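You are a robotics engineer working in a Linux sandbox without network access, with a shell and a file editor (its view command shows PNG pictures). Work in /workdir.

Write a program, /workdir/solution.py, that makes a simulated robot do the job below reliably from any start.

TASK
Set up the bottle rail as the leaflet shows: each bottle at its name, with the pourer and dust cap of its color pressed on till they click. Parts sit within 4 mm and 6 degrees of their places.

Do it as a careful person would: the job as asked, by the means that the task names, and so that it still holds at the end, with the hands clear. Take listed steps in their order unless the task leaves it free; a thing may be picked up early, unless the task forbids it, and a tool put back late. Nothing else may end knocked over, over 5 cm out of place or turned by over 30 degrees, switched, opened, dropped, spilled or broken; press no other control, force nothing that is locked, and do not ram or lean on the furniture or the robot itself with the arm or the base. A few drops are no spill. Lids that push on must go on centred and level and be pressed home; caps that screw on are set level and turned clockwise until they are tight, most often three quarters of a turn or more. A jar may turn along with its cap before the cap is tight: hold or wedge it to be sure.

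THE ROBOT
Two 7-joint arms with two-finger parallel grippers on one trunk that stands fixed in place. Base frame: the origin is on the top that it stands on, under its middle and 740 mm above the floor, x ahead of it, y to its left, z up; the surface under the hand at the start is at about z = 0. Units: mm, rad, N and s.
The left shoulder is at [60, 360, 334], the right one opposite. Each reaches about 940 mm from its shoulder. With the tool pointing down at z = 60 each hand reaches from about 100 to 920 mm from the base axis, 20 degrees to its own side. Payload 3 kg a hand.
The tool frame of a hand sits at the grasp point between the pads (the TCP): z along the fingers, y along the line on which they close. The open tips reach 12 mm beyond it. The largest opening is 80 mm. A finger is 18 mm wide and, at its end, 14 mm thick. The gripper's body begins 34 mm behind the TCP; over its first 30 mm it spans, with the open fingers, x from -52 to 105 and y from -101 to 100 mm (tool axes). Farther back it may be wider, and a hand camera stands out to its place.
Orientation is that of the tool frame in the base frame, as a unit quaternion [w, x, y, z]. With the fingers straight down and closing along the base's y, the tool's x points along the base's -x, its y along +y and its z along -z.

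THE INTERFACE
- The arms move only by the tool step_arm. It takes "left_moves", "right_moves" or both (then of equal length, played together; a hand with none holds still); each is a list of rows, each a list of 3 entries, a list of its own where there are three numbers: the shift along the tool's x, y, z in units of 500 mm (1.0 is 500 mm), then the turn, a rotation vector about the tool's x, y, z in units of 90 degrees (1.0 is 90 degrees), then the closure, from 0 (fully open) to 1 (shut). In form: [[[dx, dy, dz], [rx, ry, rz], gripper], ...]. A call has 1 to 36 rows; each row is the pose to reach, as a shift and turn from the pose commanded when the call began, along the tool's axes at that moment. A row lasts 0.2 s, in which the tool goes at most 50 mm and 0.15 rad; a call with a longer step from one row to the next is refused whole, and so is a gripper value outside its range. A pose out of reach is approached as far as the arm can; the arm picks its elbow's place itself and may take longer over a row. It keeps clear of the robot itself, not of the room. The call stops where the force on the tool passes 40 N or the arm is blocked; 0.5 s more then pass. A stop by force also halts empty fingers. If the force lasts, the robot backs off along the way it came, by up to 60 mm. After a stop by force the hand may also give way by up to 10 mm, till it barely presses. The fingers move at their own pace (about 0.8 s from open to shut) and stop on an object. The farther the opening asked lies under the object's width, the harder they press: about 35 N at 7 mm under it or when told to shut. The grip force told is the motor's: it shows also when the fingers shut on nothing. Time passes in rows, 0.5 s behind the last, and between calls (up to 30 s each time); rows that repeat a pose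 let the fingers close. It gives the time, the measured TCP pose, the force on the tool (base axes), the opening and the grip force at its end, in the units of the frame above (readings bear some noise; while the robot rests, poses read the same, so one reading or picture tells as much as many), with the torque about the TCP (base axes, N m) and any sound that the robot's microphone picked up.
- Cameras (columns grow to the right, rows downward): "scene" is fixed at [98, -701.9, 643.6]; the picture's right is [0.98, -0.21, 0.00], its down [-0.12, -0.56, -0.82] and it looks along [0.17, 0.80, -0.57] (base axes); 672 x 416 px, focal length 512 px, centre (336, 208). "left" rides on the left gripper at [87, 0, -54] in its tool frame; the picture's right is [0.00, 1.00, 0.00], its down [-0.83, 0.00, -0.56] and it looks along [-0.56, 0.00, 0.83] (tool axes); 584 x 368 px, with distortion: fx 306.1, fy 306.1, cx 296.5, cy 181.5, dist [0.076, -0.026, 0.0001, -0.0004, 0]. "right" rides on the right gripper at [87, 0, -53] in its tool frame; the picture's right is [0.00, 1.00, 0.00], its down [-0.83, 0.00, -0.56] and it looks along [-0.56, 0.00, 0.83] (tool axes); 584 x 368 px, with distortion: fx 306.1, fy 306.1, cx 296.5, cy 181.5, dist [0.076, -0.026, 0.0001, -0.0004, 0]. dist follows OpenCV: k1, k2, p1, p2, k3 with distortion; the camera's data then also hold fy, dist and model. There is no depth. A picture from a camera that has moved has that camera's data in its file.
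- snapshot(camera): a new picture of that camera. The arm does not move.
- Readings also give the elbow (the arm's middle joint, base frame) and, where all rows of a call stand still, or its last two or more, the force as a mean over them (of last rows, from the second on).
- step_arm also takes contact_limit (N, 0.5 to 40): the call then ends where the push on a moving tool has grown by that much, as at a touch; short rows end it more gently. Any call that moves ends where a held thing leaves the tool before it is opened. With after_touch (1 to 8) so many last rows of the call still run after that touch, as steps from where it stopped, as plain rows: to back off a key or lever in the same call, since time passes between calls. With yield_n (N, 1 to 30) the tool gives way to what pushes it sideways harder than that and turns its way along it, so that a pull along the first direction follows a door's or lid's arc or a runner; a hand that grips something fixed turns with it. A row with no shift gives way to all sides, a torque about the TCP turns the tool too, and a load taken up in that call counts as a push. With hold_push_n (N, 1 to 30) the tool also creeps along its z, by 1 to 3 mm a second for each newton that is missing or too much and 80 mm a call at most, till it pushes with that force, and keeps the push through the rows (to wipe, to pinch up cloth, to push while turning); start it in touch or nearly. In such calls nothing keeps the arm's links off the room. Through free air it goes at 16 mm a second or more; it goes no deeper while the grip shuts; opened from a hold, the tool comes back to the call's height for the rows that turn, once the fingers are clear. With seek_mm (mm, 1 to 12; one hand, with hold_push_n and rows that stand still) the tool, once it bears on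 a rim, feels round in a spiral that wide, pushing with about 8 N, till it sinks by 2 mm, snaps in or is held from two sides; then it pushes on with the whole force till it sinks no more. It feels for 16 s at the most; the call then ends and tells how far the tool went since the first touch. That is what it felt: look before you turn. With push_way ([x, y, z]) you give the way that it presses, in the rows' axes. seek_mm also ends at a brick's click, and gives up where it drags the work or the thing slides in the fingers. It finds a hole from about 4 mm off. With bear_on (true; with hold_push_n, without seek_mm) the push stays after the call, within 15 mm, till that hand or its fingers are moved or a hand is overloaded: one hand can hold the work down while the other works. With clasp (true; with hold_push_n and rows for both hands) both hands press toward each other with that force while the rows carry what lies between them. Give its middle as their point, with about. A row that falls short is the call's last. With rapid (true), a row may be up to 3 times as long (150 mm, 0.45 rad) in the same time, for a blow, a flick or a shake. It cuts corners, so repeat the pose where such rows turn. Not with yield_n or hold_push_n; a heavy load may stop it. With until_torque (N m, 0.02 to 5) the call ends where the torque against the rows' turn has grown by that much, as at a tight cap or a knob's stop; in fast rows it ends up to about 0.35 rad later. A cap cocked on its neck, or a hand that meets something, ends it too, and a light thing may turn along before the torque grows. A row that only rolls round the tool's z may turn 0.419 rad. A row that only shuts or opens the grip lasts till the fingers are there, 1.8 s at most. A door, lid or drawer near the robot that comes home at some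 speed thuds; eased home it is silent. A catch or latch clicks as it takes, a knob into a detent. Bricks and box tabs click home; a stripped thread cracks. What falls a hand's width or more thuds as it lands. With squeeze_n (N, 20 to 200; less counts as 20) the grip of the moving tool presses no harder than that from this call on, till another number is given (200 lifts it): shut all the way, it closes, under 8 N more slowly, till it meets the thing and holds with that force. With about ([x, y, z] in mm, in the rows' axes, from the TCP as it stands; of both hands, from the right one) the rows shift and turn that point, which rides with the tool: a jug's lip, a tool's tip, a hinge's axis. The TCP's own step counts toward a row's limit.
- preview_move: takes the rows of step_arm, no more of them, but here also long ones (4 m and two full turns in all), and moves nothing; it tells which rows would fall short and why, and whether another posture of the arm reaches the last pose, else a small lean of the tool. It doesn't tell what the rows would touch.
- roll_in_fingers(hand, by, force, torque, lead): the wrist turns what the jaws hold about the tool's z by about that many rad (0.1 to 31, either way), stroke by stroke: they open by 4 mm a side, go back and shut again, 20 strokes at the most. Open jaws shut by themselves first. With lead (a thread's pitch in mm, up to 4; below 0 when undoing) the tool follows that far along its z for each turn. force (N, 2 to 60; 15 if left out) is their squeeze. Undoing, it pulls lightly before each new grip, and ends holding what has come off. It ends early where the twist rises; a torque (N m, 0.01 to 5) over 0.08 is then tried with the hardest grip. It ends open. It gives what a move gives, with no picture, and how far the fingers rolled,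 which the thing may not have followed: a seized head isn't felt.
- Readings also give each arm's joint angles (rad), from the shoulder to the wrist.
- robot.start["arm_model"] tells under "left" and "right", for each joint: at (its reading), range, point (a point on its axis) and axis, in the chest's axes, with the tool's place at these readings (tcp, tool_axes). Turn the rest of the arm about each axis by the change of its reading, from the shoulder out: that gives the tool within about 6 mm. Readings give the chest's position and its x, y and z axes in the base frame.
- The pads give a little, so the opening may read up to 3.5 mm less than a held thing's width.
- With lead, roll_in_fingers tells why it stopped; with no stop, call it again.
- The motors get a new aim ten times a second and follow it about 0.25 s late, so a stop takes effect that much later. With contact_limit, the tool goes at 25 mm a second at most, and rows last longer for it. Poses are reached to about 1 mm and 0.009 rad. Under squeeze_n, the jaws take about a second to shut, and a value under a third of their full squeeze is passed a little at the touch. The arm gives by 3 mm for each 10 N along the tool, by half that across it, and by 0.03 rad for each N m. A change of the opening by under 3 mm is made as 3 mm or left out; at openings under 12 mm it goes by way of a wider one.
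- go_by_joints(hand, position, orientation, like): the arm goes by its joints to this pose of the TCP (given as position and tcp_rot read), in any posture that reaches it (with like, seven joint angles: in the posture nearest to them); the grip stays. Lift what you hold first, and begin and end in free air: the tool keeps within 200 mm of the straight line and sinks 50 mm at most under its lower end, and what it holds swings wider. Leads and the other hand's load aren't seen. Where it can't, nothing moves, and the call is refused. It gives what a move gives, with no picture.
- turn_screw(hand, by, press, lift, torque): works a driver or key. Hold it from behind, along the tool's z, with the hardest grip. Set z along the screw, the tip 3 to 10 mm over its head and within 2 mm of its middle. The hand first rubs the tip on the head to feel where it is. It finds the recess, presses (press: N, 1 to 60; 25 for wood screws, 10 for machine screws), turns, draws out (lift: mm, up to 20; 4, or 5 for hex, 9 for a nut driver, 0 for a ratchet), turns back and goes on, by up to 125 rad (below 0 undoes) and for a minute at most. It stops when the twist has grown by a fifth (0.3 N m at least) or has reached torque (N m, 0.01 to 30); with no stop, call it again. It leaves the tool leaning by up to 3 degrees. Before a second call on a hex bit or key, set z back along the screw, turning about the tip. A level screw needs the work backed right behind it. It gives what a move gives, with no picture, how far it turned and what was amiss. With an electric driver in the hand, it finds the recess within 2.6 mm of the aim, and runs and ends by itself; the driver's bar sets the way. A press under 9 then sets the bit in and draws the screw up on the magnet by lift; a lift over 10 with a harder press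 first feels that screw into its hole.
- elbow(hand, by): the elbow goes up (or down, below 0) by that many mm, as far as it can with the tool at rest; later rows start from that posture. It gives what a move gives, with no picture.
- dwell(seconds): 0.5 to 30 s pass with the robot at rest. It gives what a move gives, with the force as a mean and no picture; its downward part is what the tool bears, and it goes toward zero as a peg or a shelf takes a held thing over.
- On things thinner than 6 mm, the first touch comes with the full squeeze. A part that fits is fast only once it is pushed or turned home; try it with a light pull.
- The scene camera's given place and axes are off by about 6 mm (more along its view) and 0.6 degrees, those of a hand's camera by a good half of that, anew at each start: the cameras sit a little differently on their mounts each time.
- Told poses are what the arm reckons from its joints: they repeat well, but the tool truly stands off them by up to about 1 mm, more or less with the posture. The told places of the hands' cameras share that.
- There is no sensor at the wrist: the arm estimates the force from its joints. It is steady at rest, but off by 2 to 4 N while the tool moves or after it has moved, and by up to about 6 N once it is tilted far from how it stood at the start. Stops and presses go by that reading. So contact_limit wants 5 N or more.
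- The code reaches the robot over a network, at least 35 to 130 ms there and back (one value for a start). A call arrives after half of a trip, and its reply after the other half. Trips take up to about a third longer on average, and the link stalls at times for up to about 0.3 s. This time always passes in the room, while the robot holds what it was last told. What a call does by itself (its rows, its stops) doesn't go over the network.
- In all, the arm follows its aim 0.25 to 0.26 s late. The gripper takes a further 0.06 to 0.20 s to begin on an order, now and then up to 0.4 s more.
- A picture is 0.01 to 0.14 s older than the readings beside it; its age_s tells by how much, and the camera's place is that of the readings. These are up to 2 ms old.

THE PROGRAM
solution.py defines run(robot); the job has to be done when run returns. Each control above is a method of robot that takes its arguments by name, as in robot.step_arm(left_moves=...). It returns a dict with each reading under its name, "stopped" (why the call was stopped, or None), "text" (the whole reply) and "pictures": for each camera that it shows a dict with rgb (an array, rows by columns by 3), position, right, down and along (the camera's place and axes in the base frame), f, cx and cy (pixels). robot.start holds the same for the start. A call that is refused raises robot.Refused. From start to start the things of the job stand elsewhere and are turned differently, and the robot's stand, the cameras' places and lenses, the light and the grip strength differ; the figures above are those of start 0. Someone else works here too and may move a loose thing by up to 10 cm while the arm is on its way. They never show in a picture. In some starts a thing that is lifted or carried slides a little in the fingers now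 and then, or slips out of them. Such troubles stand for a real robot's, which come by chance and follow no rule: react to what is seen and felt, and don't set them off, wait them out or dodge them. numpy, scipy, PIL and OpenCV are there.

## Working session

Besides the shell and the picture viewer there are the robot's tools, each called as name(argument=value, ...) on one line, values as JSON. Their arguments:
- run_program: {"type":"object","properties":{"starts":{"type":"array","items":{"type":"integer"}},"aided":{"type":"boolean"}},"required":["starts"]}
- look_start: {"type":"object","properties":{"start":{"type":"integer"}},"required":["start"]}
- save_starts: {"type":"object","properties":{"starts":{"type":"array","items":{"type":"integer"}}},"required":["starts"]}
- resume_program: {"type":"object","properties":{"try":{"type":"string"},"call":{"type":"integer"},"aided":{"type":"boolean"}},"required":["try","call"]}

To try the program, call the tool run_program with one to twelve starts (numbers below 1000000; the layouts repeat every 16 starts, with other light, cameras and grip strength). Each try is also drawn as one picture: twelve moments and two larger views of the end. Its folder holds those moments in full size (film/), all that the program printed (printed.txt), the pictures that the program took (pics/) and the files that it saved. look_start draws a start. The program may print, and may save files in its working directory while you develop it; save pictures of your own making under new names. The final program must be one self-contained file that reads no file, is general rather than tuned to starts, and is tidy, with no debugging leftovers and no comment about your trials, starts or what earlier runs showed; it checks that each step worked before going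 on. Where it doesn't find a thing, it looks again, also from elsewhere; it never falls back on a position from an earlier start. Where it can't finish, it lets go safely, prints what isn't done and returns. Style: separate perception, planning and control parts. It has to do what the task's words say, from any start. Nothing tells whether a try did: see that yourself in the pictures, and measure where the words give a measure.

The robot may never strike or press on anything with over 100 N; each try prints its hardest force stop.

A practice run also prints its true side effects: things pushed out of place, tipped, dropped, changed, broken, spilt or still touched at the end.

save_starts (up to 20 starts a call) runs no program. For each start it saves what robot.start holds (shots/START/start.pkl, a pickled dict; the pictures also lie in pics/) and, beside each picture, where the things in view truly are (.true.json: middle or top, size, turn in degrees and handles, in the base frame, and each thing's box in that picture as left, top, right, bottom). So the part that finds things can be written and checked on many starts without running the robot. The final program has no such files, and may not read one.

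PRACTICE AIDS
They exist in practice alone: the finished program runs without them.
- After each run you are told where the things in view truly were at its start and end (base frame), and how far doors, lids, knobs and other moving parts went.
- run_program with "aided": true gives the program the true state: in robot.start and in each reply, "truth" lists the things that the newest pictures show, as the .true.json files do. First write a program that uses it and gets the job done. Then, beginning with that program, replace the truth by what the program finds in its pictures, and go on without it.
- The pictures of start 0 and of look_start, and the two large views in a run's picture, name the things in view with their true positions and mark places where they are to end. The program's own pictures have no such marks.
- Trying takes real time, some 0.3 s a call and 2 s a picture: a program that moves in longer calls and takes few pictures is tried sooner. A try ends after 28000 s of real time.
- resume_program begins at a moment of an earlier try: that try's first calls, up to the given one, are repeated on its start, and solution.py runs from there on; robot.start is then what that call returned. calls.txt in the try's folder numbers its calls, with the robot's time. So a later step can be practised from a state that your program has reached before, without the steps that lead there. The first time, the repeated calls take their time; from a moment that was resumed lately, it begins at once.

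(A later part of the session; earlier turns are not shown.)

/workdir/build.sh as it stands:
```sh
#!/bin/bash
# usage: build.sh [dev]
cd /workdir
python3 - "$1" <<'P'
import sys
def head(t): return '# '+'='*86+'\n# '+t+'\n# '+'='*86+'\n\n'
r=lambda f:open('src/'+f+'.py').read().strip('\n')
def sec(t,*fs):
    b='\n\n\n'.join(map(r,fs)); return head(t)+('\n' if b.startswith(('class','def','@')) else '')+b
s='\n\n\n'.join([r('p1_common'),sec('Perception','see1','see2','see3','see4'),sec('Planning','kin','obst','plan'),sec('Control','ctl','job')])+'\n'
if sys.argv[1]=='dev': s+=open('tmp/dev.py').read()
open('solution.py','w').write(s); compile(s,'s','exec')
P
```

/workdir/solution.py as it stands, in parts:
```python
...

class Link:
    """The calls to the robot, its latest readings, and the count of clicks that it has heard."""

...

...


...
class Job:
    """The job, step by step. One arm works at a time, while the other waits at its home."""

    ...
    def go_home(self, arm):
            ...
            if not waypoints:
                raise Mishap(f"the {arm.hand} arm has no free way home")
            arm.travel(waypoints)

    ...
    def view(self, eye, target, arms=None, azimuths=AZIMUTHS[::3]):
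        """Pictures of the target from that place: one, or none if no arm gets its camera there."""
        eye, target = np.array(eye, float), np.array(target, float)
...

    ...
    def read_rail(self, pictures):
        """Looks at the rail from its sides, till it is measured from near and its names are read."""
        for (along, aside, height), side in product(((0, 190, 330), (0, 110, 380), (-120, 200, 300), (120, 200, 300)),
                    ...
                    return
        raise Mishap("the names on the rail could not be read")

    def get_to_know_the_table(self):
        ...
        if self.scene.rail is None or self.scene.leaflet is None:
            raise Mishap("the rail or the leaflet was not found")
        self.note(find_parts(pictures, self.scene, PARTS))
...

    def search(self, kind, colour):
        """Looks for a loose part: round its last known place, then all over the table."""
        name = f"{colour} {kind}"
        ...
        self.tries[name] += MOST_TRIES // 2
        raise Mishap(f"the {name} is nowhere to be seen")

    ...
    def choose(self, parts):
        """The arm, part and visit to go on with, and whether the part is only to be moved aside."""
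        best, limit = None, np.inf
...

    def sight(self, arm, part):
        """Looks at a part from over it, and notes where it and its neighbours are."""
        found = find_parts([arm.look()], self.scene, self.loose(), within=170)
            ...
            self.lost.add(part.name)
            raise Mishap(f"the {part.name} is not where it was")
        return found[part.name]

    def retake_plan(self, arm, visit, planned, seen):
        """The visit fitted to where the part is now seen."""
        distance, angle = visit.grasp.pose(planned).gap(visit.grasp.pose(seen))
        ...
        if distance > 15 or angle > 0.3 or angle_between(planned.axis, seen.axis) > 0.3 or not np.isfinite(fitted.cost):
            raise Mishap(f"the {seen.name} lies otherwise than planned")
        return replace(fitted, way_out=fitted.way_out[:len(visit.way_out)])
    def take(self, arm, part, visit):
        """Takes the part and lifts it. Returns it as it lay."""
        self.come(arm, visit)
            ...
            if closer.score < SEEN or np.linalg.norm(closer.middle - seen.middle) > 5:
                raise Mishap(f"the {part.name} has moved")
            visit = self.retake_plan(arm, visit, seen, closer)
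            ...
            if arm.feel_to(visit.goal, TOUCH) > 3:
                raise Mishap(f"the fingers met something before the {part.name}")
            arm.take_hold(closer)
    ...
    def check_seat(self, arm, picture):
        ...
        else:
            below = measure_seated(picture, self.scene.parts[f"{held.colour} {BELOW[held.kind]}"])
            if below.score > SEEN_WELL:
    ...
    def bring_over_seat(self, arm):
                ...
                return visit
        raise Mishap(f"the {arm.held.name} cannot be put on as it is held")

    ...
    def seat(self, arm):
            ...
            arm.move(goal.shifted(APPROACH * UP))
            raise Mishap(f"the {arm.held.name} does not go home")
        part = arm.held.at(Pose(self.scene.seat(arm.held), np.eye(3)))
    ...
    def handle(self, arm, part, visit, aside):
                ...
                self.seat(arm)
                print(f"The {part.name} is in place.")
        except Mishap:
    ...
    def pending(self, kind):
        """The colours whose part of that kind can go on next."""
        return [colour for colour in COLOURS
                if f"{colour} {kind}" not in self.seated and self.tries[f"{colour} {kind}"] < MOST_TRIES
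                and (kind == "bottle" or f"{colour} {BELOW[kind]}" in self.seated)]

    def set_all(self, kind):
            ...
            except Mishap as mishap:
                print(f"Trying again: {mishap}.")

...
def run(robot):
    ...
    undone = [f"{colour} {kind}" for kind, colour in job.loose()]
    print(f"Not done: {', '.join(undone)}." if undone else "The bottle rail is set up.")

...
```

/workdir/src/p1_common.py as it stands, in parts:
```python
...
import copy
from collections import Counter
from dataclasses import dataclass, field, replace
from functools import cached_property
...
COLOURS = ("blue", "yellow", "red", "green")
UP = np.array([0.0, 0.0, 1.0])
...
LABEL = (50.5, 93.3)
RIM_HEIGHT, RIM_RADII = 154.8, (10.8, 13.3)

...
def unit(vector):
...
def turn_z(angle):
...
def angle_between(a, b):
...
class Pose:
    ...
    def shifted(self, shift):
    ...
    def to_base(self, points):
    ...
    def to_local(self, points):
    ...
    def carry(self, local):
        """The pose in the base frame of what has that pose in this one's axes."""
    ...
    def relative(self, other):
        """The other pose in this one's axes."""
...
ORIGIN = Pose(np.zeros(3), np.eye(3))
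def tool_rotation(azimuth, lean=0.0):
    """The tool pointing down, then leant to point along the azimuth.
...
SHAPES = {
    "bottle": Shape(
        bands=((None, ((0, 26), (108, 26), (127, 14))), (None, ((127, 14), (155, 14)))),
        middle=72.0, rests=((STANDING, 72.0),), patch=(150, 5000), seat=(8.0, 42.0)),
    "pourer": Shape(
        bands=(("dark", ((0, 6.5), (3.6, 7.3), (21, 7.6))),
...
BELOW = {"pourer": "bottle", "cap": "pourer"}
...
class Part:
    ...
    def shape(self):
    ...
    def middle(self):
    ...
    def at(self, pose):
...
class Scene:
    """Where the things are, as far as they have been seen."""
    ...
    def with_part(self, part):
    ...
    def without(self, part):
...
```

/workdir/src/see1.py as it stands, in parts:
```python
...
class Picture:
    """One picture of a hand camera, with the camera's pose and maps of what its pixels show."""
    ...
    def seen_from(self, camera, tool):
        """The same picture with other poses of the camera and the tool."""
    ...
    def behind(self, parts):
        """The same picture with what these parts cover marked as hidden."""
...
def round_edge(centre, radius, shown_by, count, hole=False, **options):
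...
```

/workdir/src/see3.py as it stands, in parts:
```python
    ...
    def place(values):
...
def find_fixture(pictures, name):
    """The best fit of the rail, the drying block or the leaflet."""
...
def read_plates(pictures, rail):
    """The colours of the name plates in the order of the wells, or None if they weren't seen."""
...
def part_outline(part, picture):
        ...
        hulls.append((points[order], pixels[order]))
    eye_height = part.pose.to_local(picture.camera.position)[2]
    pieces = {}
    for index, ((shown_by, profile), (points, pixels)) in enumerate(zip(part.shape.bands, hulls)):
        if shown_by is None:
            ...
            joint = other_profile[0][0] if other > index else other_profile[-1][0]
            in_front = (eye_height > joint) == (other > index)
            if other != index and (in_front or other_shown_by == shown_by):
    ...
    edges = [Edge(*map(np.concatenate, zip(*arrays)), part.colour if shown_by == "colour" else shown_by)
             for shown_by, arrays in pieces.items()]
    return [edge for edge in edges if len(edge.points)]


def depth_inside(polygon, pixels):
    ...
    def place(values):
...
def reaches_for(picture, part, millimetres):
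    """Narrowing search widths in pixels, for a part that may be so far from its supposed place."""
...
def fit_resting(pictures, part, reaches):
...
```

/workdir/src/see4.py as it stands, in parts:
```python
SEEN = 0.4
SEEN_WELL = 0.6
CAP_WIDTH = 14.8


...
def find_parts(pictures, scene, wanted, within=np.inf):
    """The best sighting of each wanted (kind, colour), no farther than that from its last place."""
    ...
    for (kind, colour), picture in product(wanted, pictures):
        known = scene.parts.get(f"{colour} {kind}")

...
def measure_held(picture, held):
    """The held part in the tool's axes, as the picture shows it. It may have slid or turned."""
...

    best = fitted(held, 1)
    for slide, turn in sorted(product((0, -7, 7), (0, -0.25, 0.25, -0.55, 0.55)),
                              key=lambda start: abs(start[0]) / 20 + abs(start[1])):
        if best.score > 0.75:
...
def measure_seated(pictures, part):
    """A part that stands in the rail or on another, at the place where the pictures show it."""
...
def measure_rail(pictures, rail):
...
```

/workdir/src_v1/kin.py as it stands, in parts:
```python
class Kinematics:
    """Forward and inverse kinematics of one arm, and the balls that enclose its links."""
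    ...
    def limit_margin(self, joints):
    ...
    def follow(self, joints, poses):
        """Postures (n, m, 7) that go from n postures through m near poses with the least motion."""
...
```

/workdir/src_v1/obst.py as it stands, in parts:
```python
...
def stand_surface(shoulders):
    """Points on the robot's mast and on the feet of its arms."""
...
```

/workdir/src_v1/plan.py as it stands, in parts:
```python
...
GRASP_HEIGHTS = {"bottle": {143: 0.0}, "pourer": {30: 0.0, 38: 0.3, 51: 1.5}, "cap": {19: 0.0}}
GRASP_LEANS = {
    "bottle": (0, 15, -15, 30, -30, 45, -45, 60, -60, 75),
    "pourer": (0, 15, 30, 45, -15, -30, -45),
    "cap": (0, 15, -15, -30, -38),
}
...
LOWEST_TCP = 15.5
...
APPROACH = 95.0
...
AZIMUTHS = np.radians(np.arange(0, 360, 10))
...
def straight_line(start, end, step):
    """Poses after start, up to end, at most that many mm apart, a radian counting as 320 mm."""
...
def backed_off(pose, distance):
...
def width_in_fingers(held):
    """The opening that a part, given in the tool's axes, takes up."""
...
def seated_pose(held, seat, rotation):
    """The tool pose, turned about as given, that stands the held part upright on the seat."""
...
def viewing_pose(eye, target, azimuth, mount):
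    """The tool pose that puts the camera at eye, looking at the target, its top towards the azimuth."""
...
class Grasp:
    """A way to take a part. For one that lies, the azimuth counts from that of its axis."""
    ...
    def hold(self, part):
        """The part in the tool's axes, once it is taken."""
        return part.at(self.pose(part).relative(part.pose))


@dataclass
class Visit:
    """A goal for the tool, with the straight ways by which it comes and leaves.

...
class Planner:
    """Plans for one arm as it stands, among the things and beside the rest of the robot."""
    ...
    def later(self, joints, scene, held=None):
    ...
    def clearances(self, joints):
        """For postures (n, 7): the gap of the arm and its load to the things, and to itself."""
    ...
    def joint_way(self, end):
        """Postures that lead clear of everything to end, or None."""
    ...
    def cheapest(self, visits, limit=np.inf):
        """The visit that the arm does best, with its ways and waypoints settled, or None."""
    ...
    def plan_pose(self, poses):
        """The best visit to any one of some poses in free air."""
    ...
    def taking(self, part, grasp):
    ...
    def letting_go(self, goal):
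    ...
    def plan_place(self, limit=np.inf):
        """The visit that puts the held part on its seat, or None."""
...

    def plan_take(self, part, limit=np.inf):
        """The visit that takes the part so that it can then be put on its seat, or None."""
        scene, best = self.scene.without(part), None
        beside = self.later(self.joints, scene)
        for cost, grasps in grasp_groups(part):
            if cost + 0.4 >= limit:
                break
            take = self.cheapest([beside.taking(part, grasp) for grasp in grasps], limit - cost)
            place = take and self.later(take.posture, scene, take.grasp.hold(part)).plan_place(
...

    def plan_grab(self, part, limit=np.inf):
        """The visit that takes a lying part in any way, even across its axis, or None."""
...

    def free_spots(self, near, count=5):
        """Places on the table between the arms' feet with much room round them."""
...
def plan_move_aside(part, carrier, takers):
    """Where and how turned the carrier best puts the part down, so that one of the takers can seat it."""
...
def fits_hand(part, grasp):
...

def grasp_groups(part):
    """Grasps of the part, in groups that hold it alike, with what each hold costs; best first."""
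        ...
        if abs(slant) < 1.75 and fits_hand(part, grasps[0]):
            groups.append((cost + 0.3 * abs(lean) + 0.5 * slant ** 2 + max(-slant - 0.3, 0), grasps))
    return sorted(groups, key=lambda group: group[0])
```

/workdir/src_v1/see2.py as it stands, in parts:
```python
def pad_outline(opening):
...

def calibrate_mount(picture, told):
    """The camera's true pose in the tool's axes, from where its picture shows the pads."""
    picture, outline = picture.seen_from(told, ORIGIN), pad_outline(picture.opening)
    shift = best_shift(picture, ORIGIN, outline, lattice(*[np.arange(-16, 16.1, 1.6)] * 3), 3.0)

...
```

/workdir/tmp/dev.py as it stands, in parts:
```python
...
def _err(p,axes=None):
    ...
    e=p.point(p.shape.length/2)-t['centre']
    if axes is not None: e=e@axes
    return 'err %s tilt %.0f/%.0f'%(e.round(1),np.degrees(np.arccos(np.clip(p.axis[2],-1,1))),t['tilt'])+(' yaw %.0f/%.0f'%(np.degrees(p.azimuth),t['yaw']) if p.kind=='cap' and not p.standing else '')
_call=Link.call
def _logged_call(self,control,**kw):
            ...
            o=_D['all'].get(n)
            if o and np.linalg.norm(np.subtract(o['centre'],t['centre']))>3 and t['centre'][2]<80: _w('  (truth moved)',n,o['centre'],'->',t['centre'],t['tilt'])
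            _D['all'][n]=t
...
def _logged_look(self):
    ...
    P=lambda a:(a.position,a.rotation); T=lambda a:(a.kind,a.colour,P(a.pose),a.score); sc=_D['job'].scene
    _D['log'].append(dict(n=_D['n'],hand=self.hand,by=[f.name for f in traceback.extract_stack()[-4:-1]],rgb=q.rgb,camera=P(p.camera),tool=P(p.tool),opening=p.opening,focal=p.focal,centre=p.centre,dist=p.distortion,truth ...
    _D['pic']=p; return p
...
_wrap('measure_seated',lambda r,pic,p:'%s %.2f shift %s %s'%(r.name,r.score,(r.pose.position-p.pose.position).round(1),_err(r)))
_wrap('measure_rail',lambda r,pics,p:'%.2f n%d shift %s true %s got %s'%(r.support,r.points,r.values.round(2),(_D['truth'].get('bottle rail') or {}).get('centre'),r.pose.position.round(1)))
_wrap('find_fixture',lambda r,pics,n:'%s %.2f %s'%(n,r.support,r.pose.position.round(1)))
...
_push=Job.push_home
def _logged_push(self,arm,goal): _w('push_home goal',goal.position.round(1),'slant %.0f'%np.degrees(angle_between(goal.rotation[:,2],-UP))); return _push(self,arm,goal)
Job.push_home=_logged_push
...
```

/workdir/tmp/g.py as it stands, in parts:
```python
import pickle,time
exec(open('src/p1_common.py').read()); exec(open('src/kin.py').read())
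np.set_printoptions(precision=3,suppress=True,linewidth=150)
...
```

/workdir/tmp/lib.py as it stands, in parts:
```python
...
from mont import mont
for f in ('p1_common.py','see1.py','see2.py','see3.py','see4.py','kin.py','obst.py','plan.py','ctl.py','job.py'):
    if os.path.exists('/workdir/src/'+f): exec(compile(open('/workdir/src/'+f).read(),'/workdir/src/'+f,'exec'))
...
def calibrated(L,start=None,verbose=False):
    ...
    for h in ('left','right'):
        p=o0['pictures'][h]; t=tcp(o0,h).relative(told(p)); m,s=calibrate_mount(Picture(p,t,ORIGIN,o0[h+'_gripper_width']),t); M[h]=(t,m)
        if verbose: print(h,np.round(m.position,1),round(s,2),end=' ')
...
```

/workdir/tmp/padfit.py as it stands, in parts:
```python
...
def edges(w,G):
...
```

View /workdir/tmp/m.png

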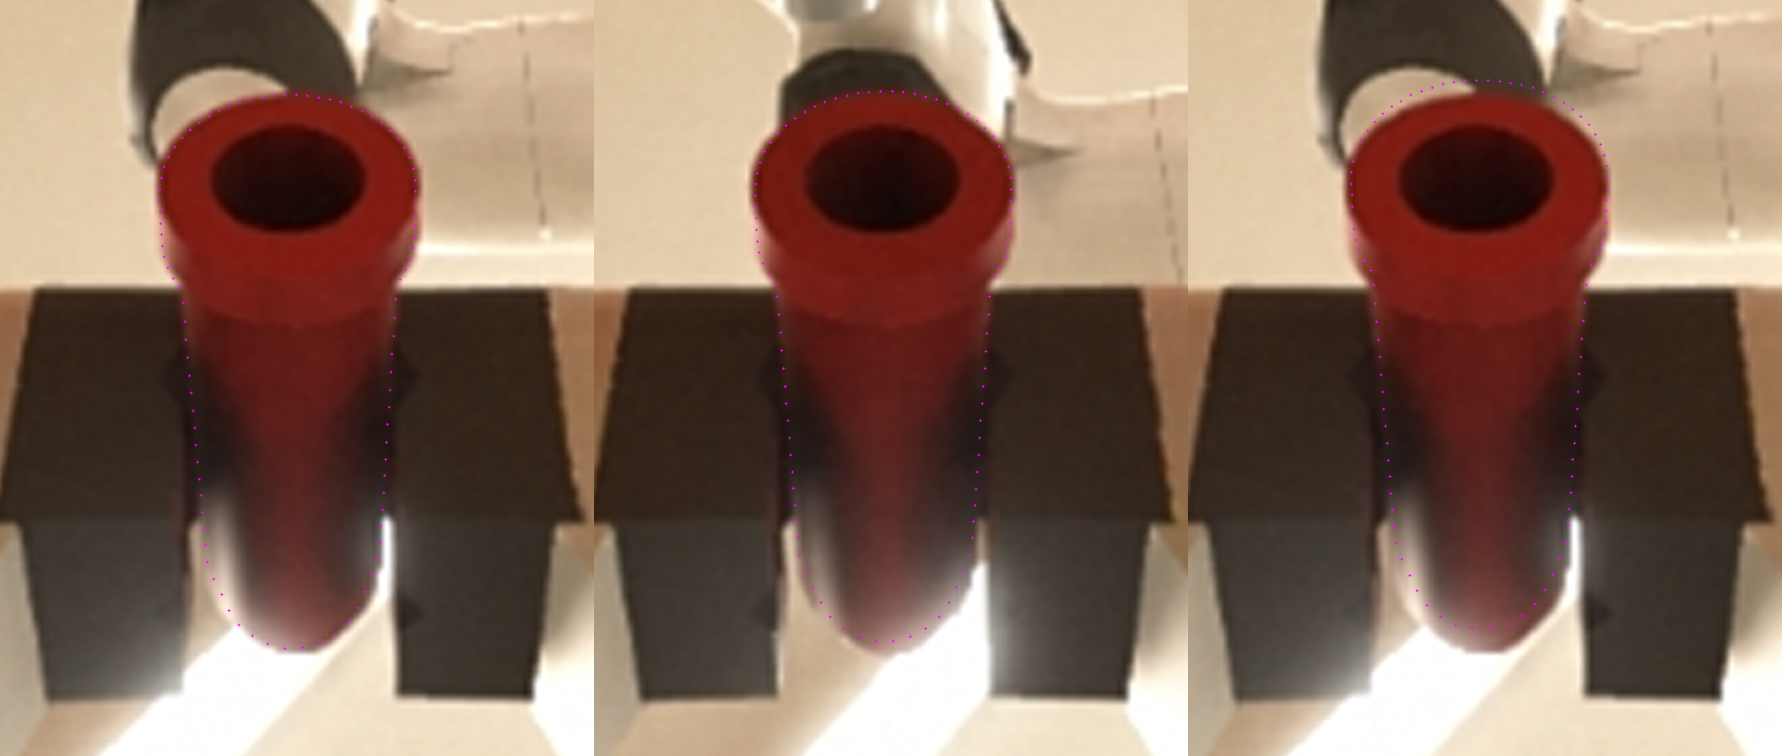

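```bash
cd /workdir && python3 - <<'E'
def sub(f,a,b,n=1):
    s=open('src/'+f).read(); assert s.count(a)>=1,(f,a); open('src/'+f,'w').write(s.replace(a,b,n))
sub('see3.py','''             for shown_by, arrays in pieces.items()]
''','''             for shown_by, arrays in pieces.items()]
    if part.kind == "cap" and unit(eye)[2] < -0.3:
        edges.append(round_edge(np.zeros(3), CAP_BORE / 2, "bright", 24, hole=True))
''')
sub('see3.py','''    eye_height = part.pose.to_local(picture.camera.position)[2]
    pieces = {}
''','''    eye, pieces = part.pose.to_local(picture.camera.position), {}
''')
sub('see3.py','(eye_height > joint)','(eye[2] > joint)')
sub('see4.py','CAP_WIDTH = 14.8\n','')
sub('p1_common.py','RIM_HEIGHT,','CAP_WIDTH, CAP_BORE = 14.8, 10.8\nRIM_HEIGHT,')

# planning
sub('plan.py','''    def plan_take(self, part, limit=np.inf):
        """The visit that takes the part so that it can then be put on its seat, or None."""
        scene, best = self.scene.without(part), None
        beside = self.later(self.joints, scene)
        for cost, grasps in grasp_groups(part):
            if cost + 0.4 >= limit:
                break
''','''    def plan_take(self, part, limit=np.inf, failed=()):
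        """The visit that takes the part so that it can then be put on its seat, or None."""
        scene, best = self.scene.without(part), None
        beside = self.later(self.joints, scene)
        for cost, grasps in grasp_groups(part, failed):
            if cost + 0.4 >= limit:
                break
''')
s=open('src/plan.py').read()
a=s.index('    def plan_grab'); b=s.index('    def free_spots')
s=s[:a]+'''    def plan_grab(self, part, limit=np.inf, failed=()):
        """The visit that takes the part in any way, a lying one even across its axis, or None."""
        beside, visits = self.later(self.joints, self.scene.without(part)), []
        leans = GRASP_LEANS[part.kind] if part.standing else (0, 15, -20, -35)
        for azimuth, lean, (height, cost) in product(np.radians(np.arange(0, 360, 15)), np.radians(leans),
                                                     GRASP_HEIGHTS[part.kind].items()):
            grasp = Grasp(azimuth, lean, height)
            twist = 0.0 if part.standing else np.arcsin(abs(np.sin(azimuth)))
            cost += abs(np.sin(2 * twist)) + twist + 0.3 * abs(lean) + grasp.doubt(failed)
            if twist < (1.6 if part.kind == "cap" else 0.6) and cost < limit and fits_hand(part, grasp):
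                visit = beside.taking(part, grasp)
                visits.append(replace(visit, cost=visit.cost + cost))
        return self.cheapest(visits, limit)

    def plan_put_down(self, part, limit=np.inf):
        """The visit that puts the held part down, to rest like the given one, or None."""
        return self.cheapest([self.letting_go(part.pose.carry(self.held.pose.relative(ORIGIN)))], limit)

    def plan_release(self, as_it_lay):
        """The visit that gets rid of the held part: where and as it lay, or else on a free spot."""
        visit = self.plan_put_down(as_it_lay, 3.0)
        rotations = [as_it_lay.pose.rotation @ self.held.pose.rotation.T]
        if self.held.kind != "bottle":
            rotations.append(tool_rotation(0.0))
        for rotation, spot in product(rotations, self.free_spots(as_it_lay.middle)):
            if visit:
                break
            height = max(-(self.held.surface() @ rotation[2]).min(), LOWEST_TCP)
            visit = self.cheapest([self.letting_go(Pose(np.r_[spot, height], turn_z(azimuth) @ rotation))
                                   for azimuth in AZIMUTHS[::2]])
        return visit

    def way_clear(self, tool):
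        """A short step up or back that gives the hand more room, or None if it has enough."""
        steps = [tool.shifted(30 * UP), backed_off(tool, 30)]
        postures = [self.kinematics.follow(self.joints, [pose])[0, 0] for pose in steps]
        now, *gaps = self.clearances(np.array([self.joints, *postures]))[0]
        gaps = np.where(self.kinematics.limit_margin(np.array(postures)) > 0, gaps, -np.inf) + [10, 0]
        return steps[gaps.argmax()] if now < 30 and np.isfinite(gaps.max()) else None

'''+s[b:]
open('src/plan.py','w').write(s)
sub('plan.py','''        return part.at(self.pose(part).relative(part.pose))
''','''        return part.at(self.pose(part).relative(part.pose))

    def doubt(self, failed):
        """What it costs that grasps like this one have failed."""
        return 0.7 * sum(abs(other.lean - self.lean) < 0.1 for other in failed)
''')
sub('plan.py','def grasp_groups(part):','def grasp_groups(part, failed):')
sub('plan.py','''            groups.append((cost + 0.3 * abs(lean) + 0.5 * slant ** 2 + max(-slant - 0.3, 0), grasps))
''','''            cost += 0.3 * abs(lean) + 0.5 * slant ** 2 + max(-slant - 0.3, 0) + grasps[0].doubt(failed)
            groups.append((cost, grasps))
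''')
E
cat > src/ctl.py <<'E'
class Mishap(Exception):
    """A step did not go as it should."""


class Refusal(Mishap):
    """The robot did not accept a call."""


class Link:
    """The calls to the robot, its latest readings, and the count of clicks that it has heard."""

    def __init__(self, robot):
        self.robot, self.readings, self.clicks = robot, dict(robot.start), 0

    def call(self, control, **arguments):
        try:
            reply = getattr(self.robot, control)(**arguments)
        except self.robot.Refused as refusal:
            raise Refusal(f"a move was refused: {refusal}") from refusal
        self.readings.update(reply)
        self.clicks += "snap" in str(reply.get("heard"))
        return reply


def told_camera(shot):
    axes = np.transpose([shot["right"], shot["down"], shot["along"]])
    return Pose(np.array(shot["position"], float), Rotation.from_matrix(axes).as_matrix())


class Arm:
    """One arm with its gripper and its camera. Its aim is the pose that it was last told."""

    FULL_OPENING = 80.0
    CAP_OPENING = 11.5

    def __init__(self, link, hand):
        self.link, self.hand = link, hand
        self.kinematics = Kinematics(link.readings["arm_model"][hand], np.array(link.readings["chest position"]))
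        self.aim, self.asked_opening = self.tool, self.FULL_OPENING
        self.held = self.dropped = None
        shot = link.readings["pictures"][hand]
        self.mount, self.calibrated = self.tool.relative(told_camera(shot)), False
        self.calibrate(shot)

        side = np.sign(self.kinematics.shoulder[1])
        rest = Pose(self.kinematics.shoulder + [270, 200 * side, 110], tool_rotation(0.5 * side))
        postures = self.kinematics.postures(rest)
        self.home = postures[np.abs(postures[:, [2, 4]]).sum(axis=1).argmin()]

    def reading(self, name):
        return np.array(self.link.readings[f"{self.hand}_{name}"], float)

    @property
    def tool(self):
        return Pose(self.reading("position"), Rotation.from_quat(np.roll(self.reading("tcp_rot"), -1)).as_matrix())

    @property
    def joints(self):
        return self.reading("joint angles")

    @property
    def opening(self):
        return float(self.reading("gripper_width"))

    @property
    def at_home(self):
        return np.abs(self.joints - self.home).max() < 0.2

    @property
    def carried(self):
        """The held part in the base frame."""
        return self.held.at(self.tool.carry(self.held.pose))

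    # ---- Camera

    def calibrate(self, shot):
        mount, support = calibrate_mount(Picture(shot, self.mount, ORIGIN, self.opening))
        if support > 0.65:
            self.mount, self.calibrated = mount, True

    def look(self):
        self.link.call("dwell", seconds=0.5)
        self.check_grip()
        shot = self.link.call("snapshot", camera=self.hand)["pictures"][self.hand]
        if not self.calibrated and self.held is None:
            self.calibrate(shot)
        return Picture(shot, self.tool.carry(self.mount), self.tool, self.opening)

    # ---- Moves

    def send(self, control, end, **arguments):
        """Makes a move that is to end at that pose. Returns whether it ran to its end."""
        reply = self.link.call(control, **arguments)
        done = not reply["stopped"] and "out of reach" not in reply["text"]
        self.aim = end if done else self.tool
        self.check_grip()
        return done

    def step(self, poses, **options):
        rows = [[(local.position / 500).tolist(),
                 (Rotation.from_matrix(local.rotation).as_rotvec() / (np.pi / 2)).tolist(),
                 1 - self.asked_opening / self.FULL_OPENING] for local in map(self.aim.relative, poses)]
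        return self.send("step_arm", poses[-1], **{f"{self.hand}_moves": rows}, **options)

    def check_arrival(self, done):
        """After a move through free air the tool has to be at its aim."""
        distance, angle = self.aim.gap(self.tool)
        if distance > 2 or angle > 0.02:
            self.aim = self.tool
        if not done or distance > 10:
            raise Mishap(f"the {self.hand} arm stopped short")

    def move(self, *corners):
        """Goes along straight lines through free air."""
        corners = [self.aim, *corners]
        poses = [pose for a, b in zip(corners, corners[1:]) for pose in straight_line(a, b, 30)]
        for first in range(0, len(poses), 30):
            self.check_arrival(self.step(poses[first:first + 30]))

    def feel_to(self, pose, limit, stride=5.0):
        """Goes slowly straight to the pose till the push grows by limit. Returns the way left."""
        self.step(straight_line(self.aim, pose, stride)[:36], contact_limit=limit)
        return pose.gap(self.tool)[0]

    def ease_off(self):
        self.step([self.tool])

    def travel(self, waypoints, splits=2):
        """Goes by its joints through the postures; a leg that is refused, in halves."""
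        for joints in waypoints:
            pose = self.kinematics.pose(joints)
            quaternion = np.roll(Rotation.from_matrix(pose.rotation).as_quat(), 1)
            try:
                self.check_arrival(self.send("go_by_joints", pose, hand=self.hand, position=pose.position.tolist(),
                                             orientation=quaternion.tolist(), like=joints.tolist()))
            except Refusal:
                if not splits:
                    raise
                self.travel([(self.joints + joints) / 2, joints], splits - 1)

    # ---- Gripper

    def set_opening(self, opening):
        if abs(opening - self.asked_opening) > 0.5:
            self.asked_opening = opening
            self.step([self.aim])

    def grips(self):
        return self.opening > 3 and self.reading("grasp_force") > 0.7

    def check_grip(self):
        if self.held and not self.grips():
            self.held, self.dropped = None, self.carried
            raise Mishap(f"the {self.dropped.name} slipped out of the fingers")

    def take_hold(self, part):
        """Shuts the fingers on the part; on a cap, which is soft, only till they feel it."""
        held = part.at(self.tool.relative(part.pose))
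        if part.kind == "cap":
            opening = width_in_fingers(held)
            while opening > self.CAP_OPENING and self.reading("grasp_force") < 1.5:
                opening = opening - 4 if opening > self.CAP_OPENING + 7 else self.CAP_OPENING
                self.set_opening(opening)
        else:
            self.set_opening(0.0)
        if not self.grips():
            raise Mishap(f"the fingers missed the {part.name}")
        self.held = held.at(held.pose.shifted([0.0, -held.middle[1], 0.0]))

    def let_go(self, opening):
        self.held, self.dropped = None, self.carried
        self.set_opening(max(opening, self.opening + 5))
E
cat > src/job.py <<'E'
# Views that together cover the table: the hand, the camera's place and the place that it looks at.
SURVEY = (
    ("right", (285, -300, 470), (300, -300, 0)),
    ("right", (295, 0, 470), (310, 0, 0)),
    ("right", (385, -150, 495), (540, -110, 0)),
    ("left", (290, 230, 560), (310, 230, 0)),
    ("left", (390, 315, 540), (540, 290, 0)),
    ("left", (290, 480, 560), (310, 480, 0)),
)
WIDER_SURVEY = (
    ("right", (430, -380, 480), (560, -420, 0)),
    ("right", (330, -150, 450), (140, -130, 0)),
    ("left", (330, 130, 450), (140, 130, 0)),
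    ("left", (450, 480, 520), (540, 540, 0)),
)
# The camera's places for looking at the rail: along it, to its side and up.
RAIL_VIEWS = ((0, 190, 330), (0, 110, 380), (-120, 200, 300), (120, 200, 300))
FIXTURE_SUPPORT = {"rail": 0.35, "leaflet": 0.3, "block": 0.34}
PARTS = [(kind, colour) for kind in SHAPES for colour in COLOURS]
MOST_TRIES = 8
TOUCH = 8.0
PRESSES = (18.0, 28.0)
NEAR = 38.0
# The gaps between a held part and its seat at which the camera looks at both.
HIGH_GAP, LOW_GAP = 45.0, 10.0
# Offsets by which a part that does not go in is tried anew: along the camera's view, and across.
NUDGES = ((0, 0), (2.2, 0), (-2.2, 0), (0, 0), (0, 2), (0, -2))


class Job:
    """The job, step by step. One arm works at a time, while the other waits at its home."""

    def __init__(self, robot):
        self.link = Link(robot)
        self.arms = {hand: Arm(self.link, hand) for hand in ("right", "left")}
        self.stand = stand_surface([arm.kinematics.shoulder for arm in self.arms.values()])
        self.scene = Scene()
        self.seated, self.lost = set(), set()
        self.tries, self.moved_aside = Counter(), Counter()
        self.failed_grasps = defaultdict(list)

    # ---- Sharing the room

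    def other(self, arm):
        return next(other for other in self.arms.values() if other is not arm)

    def planner(self, arm, other_at_home=True):
        other = self.other(arm)
        surface = other.kinematics.surface(other.home if other_at_home else other.joints)
        return Planner(arm.kinematics, arm.joints, self.scene, np.vstack([self.stand, surface]), arm.held)

    def get_clear(self, arm):
        """Backs the hand off till it has room for a joint move."""
        for _ in range(6):
            step = self.planner(arm).way_clear(arm.aim)
            if not step or not arm.step([step]):
                break

    def go_home(self, arm):
        if not arm.at_home:
            waypoints = self.planner(arm, other_at_home=False).joint_way(arm.home)
            if not waypoints:
                self.get_clear(arm)
                waypoints = self.planner(arm, other_at_home=False).joint_way(arm.home)
            if not waypoints:
                raise Mishap(f"the {arm.hand} arm has no free way home")
            arm.travel(waypoints)

    def travel(self, arm, visit):
        """Brings the arm to the outer end of the visit's way in."""
        self.go_home(self.other(arm))
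        arm.travel(visit.waypoints)

    # ---- Looking

    def view(self, eye, target, arms=None, azimuths=AZIMUTHS[::3]):
        """Pictures of the target from that place: one, or none if no arm gets its camera there."""
        eye, target = np.array(eye, float), np.array(target, float)
        for arm in arms or sorted(self.arms.values(), key=lambda arm: -eye[1] * arm.kinematics.shoulder[1]):
            visit = self.planner(arm).plan_pose([viewing_pose(eye, target, azimuth, arm.mount) for azimuth in azimuths])
            if visit:
                self.travel(arm, visit)
                arm.set_opening(arm.FULL_OPENING)
                return [arm.look()]
        return []

    def survey(self, views):
        return [picture for hand, eye, target in views
                for picture in self.view(eye, target, [self.arms[hand]], (0.0, np.pi))]

    def rail_views(self, height):
        """Pictures of the rail at that height, one place after another, from the near side first."""
        for (along, aside, rise), side in product(RAIL_VIEWS, (1, -1)):
            rail = self.scene.rail
            side *= np.sign(rail.rotation[:2, 1] @ [-1, -1])
            yield from self.view(rail.to_base([along, side * aside, rise]), rail.to_base(height * UP))

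    def find_fixtures(self, pictures):
        fits = {name: find_fixture(pictures, name) for name in FIXTURE_SUPPORT}
        poses = {name: fit.pose for name, fit in fits.items() if fit.support > FIXTURE_SUPPORT[name]}
        self.scene = replace(self.scene, **poses)
        return len(poses) == len(fits)

    def note(self, found):
        self.scene = replace(self.scene, parts={**self.scene.parts, **found})
        self.lost -= set(found)

    def loose(self):
        return [(kind, colour) for kind, colour in PARTS if f"{colour} {kind}" not in self.seated]

    def read_rail(self, pictures):
        """Looks at the rail from its sides, till it is measured from near and its names are read."""
        for picture in self.rail_views(30):
            fit = measure_rail([picture], self.scene.rail)
            if fit.support > FIXTURE_SUPPORT["rail"]:
                pictures = pictures + [picture]
                self.scene = replace(self.scene, rail=fit.pose, plates=read_plates(pictures, fit.pose))
                if self.scene.plates:
                    return
        raise Mishap("the names on the rail could not be read")

    def get_to_know_the_table(self):
        for arm in self.arms.values():
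            arm.move(arm.aim.shifted([-30.0, 0.0, max(420 - arm.aim.position[2], 0.0)]))
        pictures = self.survey(SURVEY)
        if not self.find_fixtures(pictures):
            pictures += self.survey(WIDER_SURVEY)
            self.find_fixtures(pictures)
        if self.scene.rail is None or self.scene.leaflet is None:
            raise Mishap("the rail or the leaflet was not found")
        self.lost = {f"{colour} {kind}" for kind, colour in PARTS}
        self.note(find_parts(pictures, self.scene, PARTS))
        if self.lost:
            self.note(find_parts(pictures + self.survey(WIDER_SURVEY), self.scene, PARTS))
        self.read_rail(pictures)

    def search(self, kind, colour):
        """Looks for a loose part: round its last known place, then all over the table."""
        name = f"{colour} {kind}"
        last = self.scene.parts.get(name)
        views = [(eye, target) for _, eye, target in SURVEY + WIDER_SURVEY]
        if last:
            spot = last.middle * [1, 1, 0]
            views.sort(key=lambda view: np.linalg.norm(view[1] - spot))
            views[:0] = [(spot + offset, spot) for offset in ((40, 0, 440), (0, -130, 420), (0, 130, 420))]
        for eye, target in views:
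            found = find_parts(self.view(eye, target), self.scene, [(kind, colour)])
            if found and found[name].score > (SEEN + SEEN_WELL) / 2:
                self.note(found)
                return
        self.tries[name] += MOST_TRIES // 2
        raise Mishap(f"the {name} is nowhere to be seen")

    def inspect(self, kind):
        """Looks the rail over. Parts of that kind that are not at their places count as lost again."""
        doubted = [part for part in self.scene.parts.values() if part.kind == kind and part.name in self.seated]
        for picture in self.rail_views(170) if doubted else ():
            doubted = [part for part in doubted if measure_seated([picture], part).score < SEEN]
            if not doubted:
                return True
        for part in doubted:
            print(f"The {part.name} is not seen at its place.")
            self.seated.remove(part.name)
            self.lost.add(part.name)
        return not doubted

    # ---- Taking

    def choose(self, parts):
        """The arm, part and visit to go on with, and whether the part is only to be moved aside."""
        best, limit = None, np.inf
        parts = sorted(parts, key=lambda part: self.tries[part.name])
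        planners = {arm: self.planner(arm) for arm in sorted(self.arms.values(), key=lambda arm: arm.at_home)}
        for aside, arm, part in product((False, True), planners, parts):
            cost = 0.5 * arm.at_home + 0.3 * self.tries[part.name] + aside * (3.0 + 2 * self.moved_aside[part.name])
            if limit > max(cost + 0.5, 1.3) and not (aside and part.standing and part.kind == "pourer"):
                plan = planners[arm].plan_grab if aside else planners[arm].plan_take
                visit = plan(part, limit - cost, self.failed_grasps[arm, part.name])
                if visit:
                    best, limit = (arm, part, visit, aside), cost + visit.cost
        return best

    def sight(self, arm, part):
        """Looks at a part from over it, and notes where it and its neighbours are."""
        found = find_parts([arm.look()], self.scene, self.loose(), within=170)
        self.note({name: seen for name, seen in found.items() if seen.score > SEEN_WELL or name == part.name})
        if part.name not in found:
            self.lost.add(part.name)
            raise Mishap(f"the {part.name} is not where it was")
        return found[part.name]

    def refit(self, arm, visit, planned, seen):
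        """The visit fitted to where the part is now seen."""
        distance, angle = visit.grasp.pose(planned).gap(visit.grasp.pose(seen))
        fitted = self.planner(arm).later(arm.joints, self.scene.without(seen)).taking(seen, visit.grasp)
        if distance > 15 or angle > 0.3 or angle_between(planned.axis, seen.axis) > 0.3 or not np.isfinite(fitted.cost):
            raise Mishap(f"the {seen.name} lies otherwise than planned")
        return replace(fitted, way_out=fitted.way_out[:len(visit.way_out)])

    def take(self, arm, part, visit):
        """Takes the part and lifts it. Returns it as it lay."""
        self.travel(arm, visit)
        arm.set_opening(visit.opening)
        arm.move(visit.way_in[0])
        seen = self.sight(arm, part)
        visit = self.refit(arm, visit, part, seen)
        try:
            arm.move(backed_off(visit.goal, NEAR))
            picture = arm.look()
            part = fit_resting([picture], seen, reaches_for(picture, seen, 5))
            if part.score < SEEN or np.linalg.norm(part.middle - seen.middle) > 5:
                raise Mishap(f"the {part.name} has moved")
            visit = self.refit(arm, visit, seen, part)
            arm.set_opening(visit.opening)
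            arm.move(backed_off(visit.goal, NEAR - 8))
            if arm.feel_to(visit.goal, TOUCH) > 3:
                raise Mishap(f"the fingers met something before the {part.name}")
            arm.take_hold(part)
        except Mishap:
            arm.set_opening(visit.opening)
            arm.move(visit.way_in[0])
            raise
        self.scene = self.scene.without(part)
        arm.move(visit.way_out[0], visit.way_out[-1])
        return part

    def put_down(self, arm, visit):
        self.travel(arm, visit)
        arm.move(visit.way_in[0], visit.goal.shifted(30 * UP))
        arm.feel_to(visit.goal, TOUCH)
        self.scene = self.scene.with_part(arm.carried)
        arm.let_go(visit.opening)
        arm.move(visit.way_out[-1])

    def move_aside(self, arm, as_it_lay):
        """Puts the held part down where it can be taken in the way that its seat asks for."""
        carrier = self.planner(arm)
        moved = plan_move_aside(as_it_lay, carrier, [self.planner(taker) for taker in self.arms.values()])
        self.moved_aside[as_it_lay.name] += 1
        if not moved:
            raise Mishap(f"there is no better place for the {as_it_lay.name}")
        self.put_down(arm, carrier.plan_put_down(moved))

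    # ---- Seating

    def seating_pose(self, arm):
        return seated_pose(arm.held, self.scene.seat(arm.held), arm.aim.rotation)

    def check_seat(self, arm, pictures, known):
        """Takes over from the pictures where the thing stands that is to receive the held part."""
        held = arm.held
        if held.kind == "bottle":
            fit = measure_rail([picture.behind(known.parts.values()) for picture in pictures], known.rail)
            if fit.support > SEEN_WELL and fit.points > 40:
                self.scene = replace(known, rail=fit.pose)
        else:
            below = measure_seated(pictures, known.parts[f"{held.colour} {BELOW[held.kind]}"])
            if below.score > (SEEN + SEEN_WELL) / 2:
                self.scene = known.with_part(below)

    def bring_over_seat(self, arm):
        """Carries the held part high over its seat. Returns the visit that puts it on."""
        for _ in range(3):
            visit = self.planner(arm).plan_place()
            if not visit:
                break
            self.travel(arm, visit)
            arm.held = measure_held(arm.look(), arm.held)
            if visit.goal.gap(self.seating_pose(arm))[1] < 0.15:
                return visit
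        raise Mishap(f"the {arm.held.name} cannot be put on as it is held")

    def line_up(self, arm, visit, gaps):
        """Lowers the held part upright to just over its seat, with a look at each gap.

        Returns the tool's pose for seating it, or None if it has turned too far in the fingers.
        """
        known, pictures, goal = self.scene, [], self.seating_pose(arm)
        for gap in (*gaps, LOW_GAP, LOW_GAP):
            above = goal.shifted((arm.held.shape.seat[1] + gap) * UP)
            arm.move(above.shifted(max(arm.aim.position[2] - above.position[2], 0.0) * UP), above)
            picture = arm.look()
            arm.held = measure_held(picture, arm.held)
            pictures.append(picture.behind([arm.carried]))
            self.check_seat(arm, pictures, known)
            before, goal = goal, self.seating_pose(arm)
            if visit.goal.gap(goal)[1] > 0.2:
                return None
            distance, angle = before.gap(goal)
            if gap == LOW_GAP and distance < 4 and angle < 0.06:
                break
        return goal

    def enter(self, arm, goal):
        """Lowers the held part gently into or over its seat. Returns whether it went."""
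        held, depth = arm.held, arm.held.shape.seat[1]
        arm.move(goal.shifted((depth + LOW_GAP) * UP))
        if held.kind == "cap":
            arm.feel_to(goal.shifted((depth - 8) * UP), TOUCH)
            seen = measure_held(arm.look(), held)
            if held.pose.gap(seen.pose)[0] > 4:
                arm.held = seen
                return False
        return arm.feel_to(goal.shifted((-6 if held.kind == "bottle" else 2) * UP), TOUCH) < depth / 2

    def press(self, arm, goal, clicks):
        """Presses the held part down till there are more clicks than these. Returns whether it clicked."""
        for force in PRESSES:
            if self.link.clicks == clicks:
                arm.feel_to(goal.shifted(-10 * UP), force, stride=1.5)
        arm.ease_off()
        return self.link.clicks > clicks

    def take_anew(self, arm, visit):
        """Lets the part settle in its seat and takes it as it then sits. Returns the tool's pose."""
        held, part = arm.held, self.as_seated(arm.held)
        arm.let_go(visit.opening)
        part = measure_seated([arm.look()], part)
        goal = seated_pose(held, part.pose.position, arm.aim.rotation)
        if part.score < SEEN:
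            raise Mishap(f"the {part.name} has not stayed in its seat")
        arm.move(goal)
        arm.take_hold(part)
        return goal

    def push_home(self, arm, visit, goal):
        """Puts the held part on its seat, with a click unless it is a bottle. Returns whether it is home."""
        clicks = self.link.clicks
        if not self.enter(arm, goal):
            return False
        return (arm.held.kind == "bottle" or self.press(arm, goal, clicks)
                or self.press(arm, self.take_anew(arm, visit), clicks))

    def as_seated(self, part):
        return part.at(Pose(self.scene.seat(part), np.eye(3)))

    def seat(self, arm):
        """Puts the held part on its seat, lets go and draws back."""
        goal = None
        for ahead, aside in NUDGES:
            gaps = (LOW_GAP,) if goal else (HIGH_GAP, LOW_GAP)
            if not goal:
                visit = self.bring_over_seat(arm)
            goal = self.line_up(arm, visit, gaps)
            if goal:
                across = goal.rotation[:, 1]
                if self.push_home(arm, visit, goal.shifted(aside * across + ahead * np.cross(UP, across))):
                    break
            rise = arm.held.shape.seat[1] + LOW_GAP if goal else APPROACH
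            arm.move(arm.aim.shifted(max(self.scene.seat(arm.held)[2] + rise - arm.carried.pose.position[2], 0) * UP))
        else:
            raise Mishap(f"the {arm.held.name} does not go home")
        part = self.as_seated(arm.held)
        self.scene = self.scene.with_part(part)
        self.seated.add(part.name)
        arm.let_go(visit.opening)
        arm.move(arm.aim.shifted(30 * UP))
        seen = measure_seated([arm.look()], part)
        if seen.score > SEEN_WELL:
            self.scene = self.scene.with_part(seen)
        arm.move(goal.shifted(visit.way_out[-1].position - visit.goal.position))

    # ---- The steps of the leaflet

    def recover(self, arm, as_it_lay):
        """After a mishap: gets the hand clear and empty, and notes where to seek a dropped part."""
        for _ in range(3):
            try:
                self.get_clear(arm)
                visit = arm.held and self.planner(arm).plan_release(as_it_lay)
                if visit:
                    self.put_down(arm, visit)
            except Mishap as mishap:
                print(f"Trying again: {mishap}.")
            if not arm.held:
                break
        else:
            raise Stuck(f"the {arm.held.name} cannot be put down")
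        if as_it_lay.name not in self.scene.parts:
            last, seated = arm.dropped.middle, self.as_seated(as_it_lay)
            on_seat = np.linalg.norm((last - seated.middle)[:2]) < 5 and last[2] < seated.middle[2] + 30
            below = as_it_lay.at(as_it_lay.pose.shifted((last - as_it_lay.middle) * [1, 1, 0]))
            self.scene = self.scene.with_part(seated if on_seat else below)
            self.lost.add(as_it_lay.name)

    def handle(self, arm, part, visit, aside):
        """Takes a part to its seat, or aside."""
        self.tries[part.name] += 1
        try:
            part = self.take(arm, part, visit)
            if aside:
                self.move_aside(arm, part)
            else:
                self.seat(arm)
                print(f"The {part.name} is in place.")
        except Mishap as mishap:
            print(f"Trying again: {mishap}.")
            self.failed_grasps[arm, part.name].append(visit.grasp)
            self.recover(arm, part)

    def pending(self, kind):
        """The colours whose part of that kind can go on next."""
        return [colour for colour in COLOURS
                if f"{colour} {kind}" not in self.seated and self.tries[f"{colour} {kind}"] < MOST_TRIES
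                and (kind == "bottle" or f"{colour} {BELOW[kind]}" in self.seated)]

    def set_next(self, kind):
        names = [f"{colour} {kind}" for colour in self.pending(kind)]
        for colour, name in zip(self.pending(kind), names):
            if name in self.lost:
                self.tries[name] += 1
                self.search(kind, colour)
        choice = self.choose([self.scene.parts[name] for name in names])
        if choice:
            self.handle(*choice)
        else:
            self.tries.update(names * 2)
            self.lost.update(names)
            self.rest()
            raise Mishap(f"no arm can get at the remaining {kind}s")

    def set_all(self, kind):
        while self.pending(kind) or not self.inspect(kind):
            try:
                if self.pending(kind):
                    self.set_next(kind)
            except Mishap as mishap:
                print(f"Trying again: {mishap}.")

    def rest(self):
        for arm in sorted(self.arms.values(), key=lambda arm: arm.at_home):
            self.go_home(arm)

    def give_up(self):
        """Lowers whatever is still held till it rests, and lets go."""
        for arm in self.arms.values():
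            with suppress(Mishap):
                for _ in range(3):
                    if arm.held and arm.feel_to(arm.aim.shifted(-170 * UP), TOUCH) > 5:
                        arm.let_go(arm.opening + 15)
                        self.get_clear(arm)


def run(robot):
    job = Job(robot)
    try:
        job.get_to_know_the_table()
        for kind in SHAPES:
            job.set_all(kind)
        job.rest()
    except (Mishap, Stuck) as reason:
        print(f"Stopped: {reason}.")
        job.give_up()
    undone = [f"{colour} {kind}" for kind, colour in job.loose()]
    print(f"Not done: {', '.join(undone)}." if undone else "The bottle rail is set up.")
E
python3 - <<'E'
def sub(f,a,b,n=1):
    s=open('/workdir/'+f).read(); assert s.count(a)>=1,(f,a); open('/workdir/'+f,'w').write(s.replace(a,b,n))
sub('src/ctl.py','''class Link:''','''class Stuck(Exception):
    """The job cannot go on."""


class Link:''')
sub('src/p1_common.py','from collections import Counter\n','from collections import Counter, defaultdict\nfrom contextlib import suppress\n')
sub('src/see2.py','''def calibrate_mount(picture, told):
    """The camera's true pose in the tool's axes, from where its picture shows the pads."""
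    picture, outline = picture.seen_from(told, ORIGIN), pad_outline(picture.opening)
''','''def calibrate_mount(picture):
    """The camera's true pose in the tool's axes, from where a picture in these shows the pads."""
    told, outline = picture.camera, pad_outline(picture.opening)
''')
sub('tmp/lib.py',"o0[h+'_gripper_width']),t); M","o0[h+'_gripper_width'])); M")
sub('tmp/dev.py',"r.support,r.points,r.values.round(2),","r.support,r.points,(r.pose.position-p.position).round(1),")
sub('tmp/dev.py',"def _logged_push(self,arm,goal): _w('push_home goal',goal.position.round(1),'slant %.0f'%np.degrees(angle_between(goal.rotation[:,2],-UP))); return _push(self,arm,goal)","def _logged_push(self,arm,visit,goal): _w('push_home goal',goal.position.round(1),'slant %.0f'%np.degrees(angle_between(goal.rotation[:,2],-UP))); return _push(self,arm,visit,goal)")
sub('tmp/dev.py',"            if o and np.linalg.norm(np.subtract(o['centre'],t['centre']))>3 and t['centre'][2]<80:","            if o and np.linalg.norm(np.subtract(o['centre'],t['centre']))>3 and not any(a.held and _tn(a.held)==n for a in _D['job'].arms.values()):")
sub('tmp/dev.py',"opening=p.opening,focal","opening=p.opening,joints=self.joints,focal")
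sub('tmp/dev.py',"    if axes is not None: e=e@axes\n    return 'err %s tilt","    w=unit((p.middle-_D['pic'].camera.position)*[1,1,0]); e=np.array([e@w,e@np.cross(UP,w),e[2]])\n    return 'err(depth,lat,z) %s tilt")
E
./build.sh dev && python3 -c "import solution" && cat tmp/t_plan.py | head -50
```

```text
from lib import *
import time
S=pickle.load(open('scenes.pkl','rb')); K={h:Kinematics(S['model'][h],np.array([0,0,334.])) for h in ('left','right')}
stand=stand_surface([k.shoulder for k in K.values()])
def scene(n):
    sc=Scene(plates=list(COLOURS),**{k:Pose(np.array(c)*[1,1,0],turn_z(y)) for k,(c,y) in S[n]['fix'].items()})
    for a in S[n]['parts']: p=resting(*a); sc.parts[p.name]=p
    return sc
def park(h):
    s=1 if h=='left' else -1; Q=K[h].postures(Pose(np.array([330.,560*s,440]),tool_rotation(.5*s))); return Q[(np.abs(Q[:,2])+np.abs(Q[:,4])).argmin()]
def slant(part,v):
    a=v.goal.relative(part.pose).rotation[:,2]; return np.degrees(np.arctan2(-a[0],-a[2]))
def PL(h,sc): o='left' if h=='right' else 'right'; return Planner(K[h],park(h),sc,np.r_[stand,K[o].surface(park(o))])
def direct(sc,p):
    best=bh=None
    for h in (('left','right') if p.kind=='bottle' else ('right','left')):
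        if best and best.cost<2.5: break
        v=PL(h,sc).plan_take(p,best.cost-.5 if best else np.inf)
        if v: best,bh=v,h
    return best,bh
def job(n):
    sc=scene(n); out='%2d'%n; t0=time.time()
    for kind in SHAPES:
        out+=' '; todo=list(COLOURS); again=[]
        while todo:
            c=todo.pop(0); p=sc.parts[c+' '+kind]; best,bh=direct(sc,p)
            if best and best.cost<4.5:
                if best.cost>3: out+='|%s%s%s l%.0f s%.0f h%d o%d c%.1f w%d '%(c[0],kind[0],bh[0].upper(),np.degrees(best.grasp.lean),slant(p,best),best.grasp.height,best.opening,best.cost,len(best.waypoints))
            elif c not in again: again.append(c); todo.append(c); continue
            else:
                out+='|%s%s HARD %s %s '%(c[0],kind[0],best and round(best.cost,1),p.middle[:2].round()); t1=time.time()
                G=[(v.cost,h,v) for h in K for v in [PL(h,sc).plan_grab(p)] if v]
                if G:
                    _,h,v=min(G); out+=h[0]+' a%.0f l%.0f h%d c%.1f '%(np.degrees(v.grasp.azimuth),np.degrees(v.grasp.lean),v.grasp.height,v.cost); t2=time.time()
                    m=plan_move_aside(p,PL(h,sc).later(v.posture,sc.without(p),v.grasp.hold(p)),[PL(k,sc) for k in ('right','left')])
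                    out+='-> %s %.0fs+%.0fs '%(m and m.middle[:2].round(),t2-t1,time.time()-t2)
                else: out+='NO GRAB'
            sc.parts[p.name]=p.at(Pose(sc.seat(p),np.eye(3)))
    return out+' %.0fs'%(time.time()-t0)
if __name__=='__main__':
    from multiprocessing import Pool
    for s in Pool(2).imap(job,[int(a) for a in sys.argv[1:]] or range(16)): print(s,flush=True)
```

```bash
cd /workdir && python3 - <<'E'
def sub(f,a,b,n=1):
    s=open('/workdir/'+f).read(); assert s.count(a)>=1,(f,a); open('/workdir/'+f,'w').write(s.replace(a,b,n))
sub('src/job.py','''        while self.pending(kind) or not self.inspect(kind):
            try:
                if self.pending(kind):
                    self.set_next(kind)
            except Mishap as mishap:
''','''        for _ in range(MOST_TRIES * (len(COLOURS) + 1)):
            try:
                if self.pending(kind):
                    self.set_next(kind)
                elif self.inspect(kind):
                    return
            except Mishap as mishap:
''')
sub('src/see4.py','''            best = fit
    return best
''','''            best = fit
    return best if best.score > SEEN else held
''')
E
./build.sh dev && python3 -c "import solution"
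```

```text
(no output)
```

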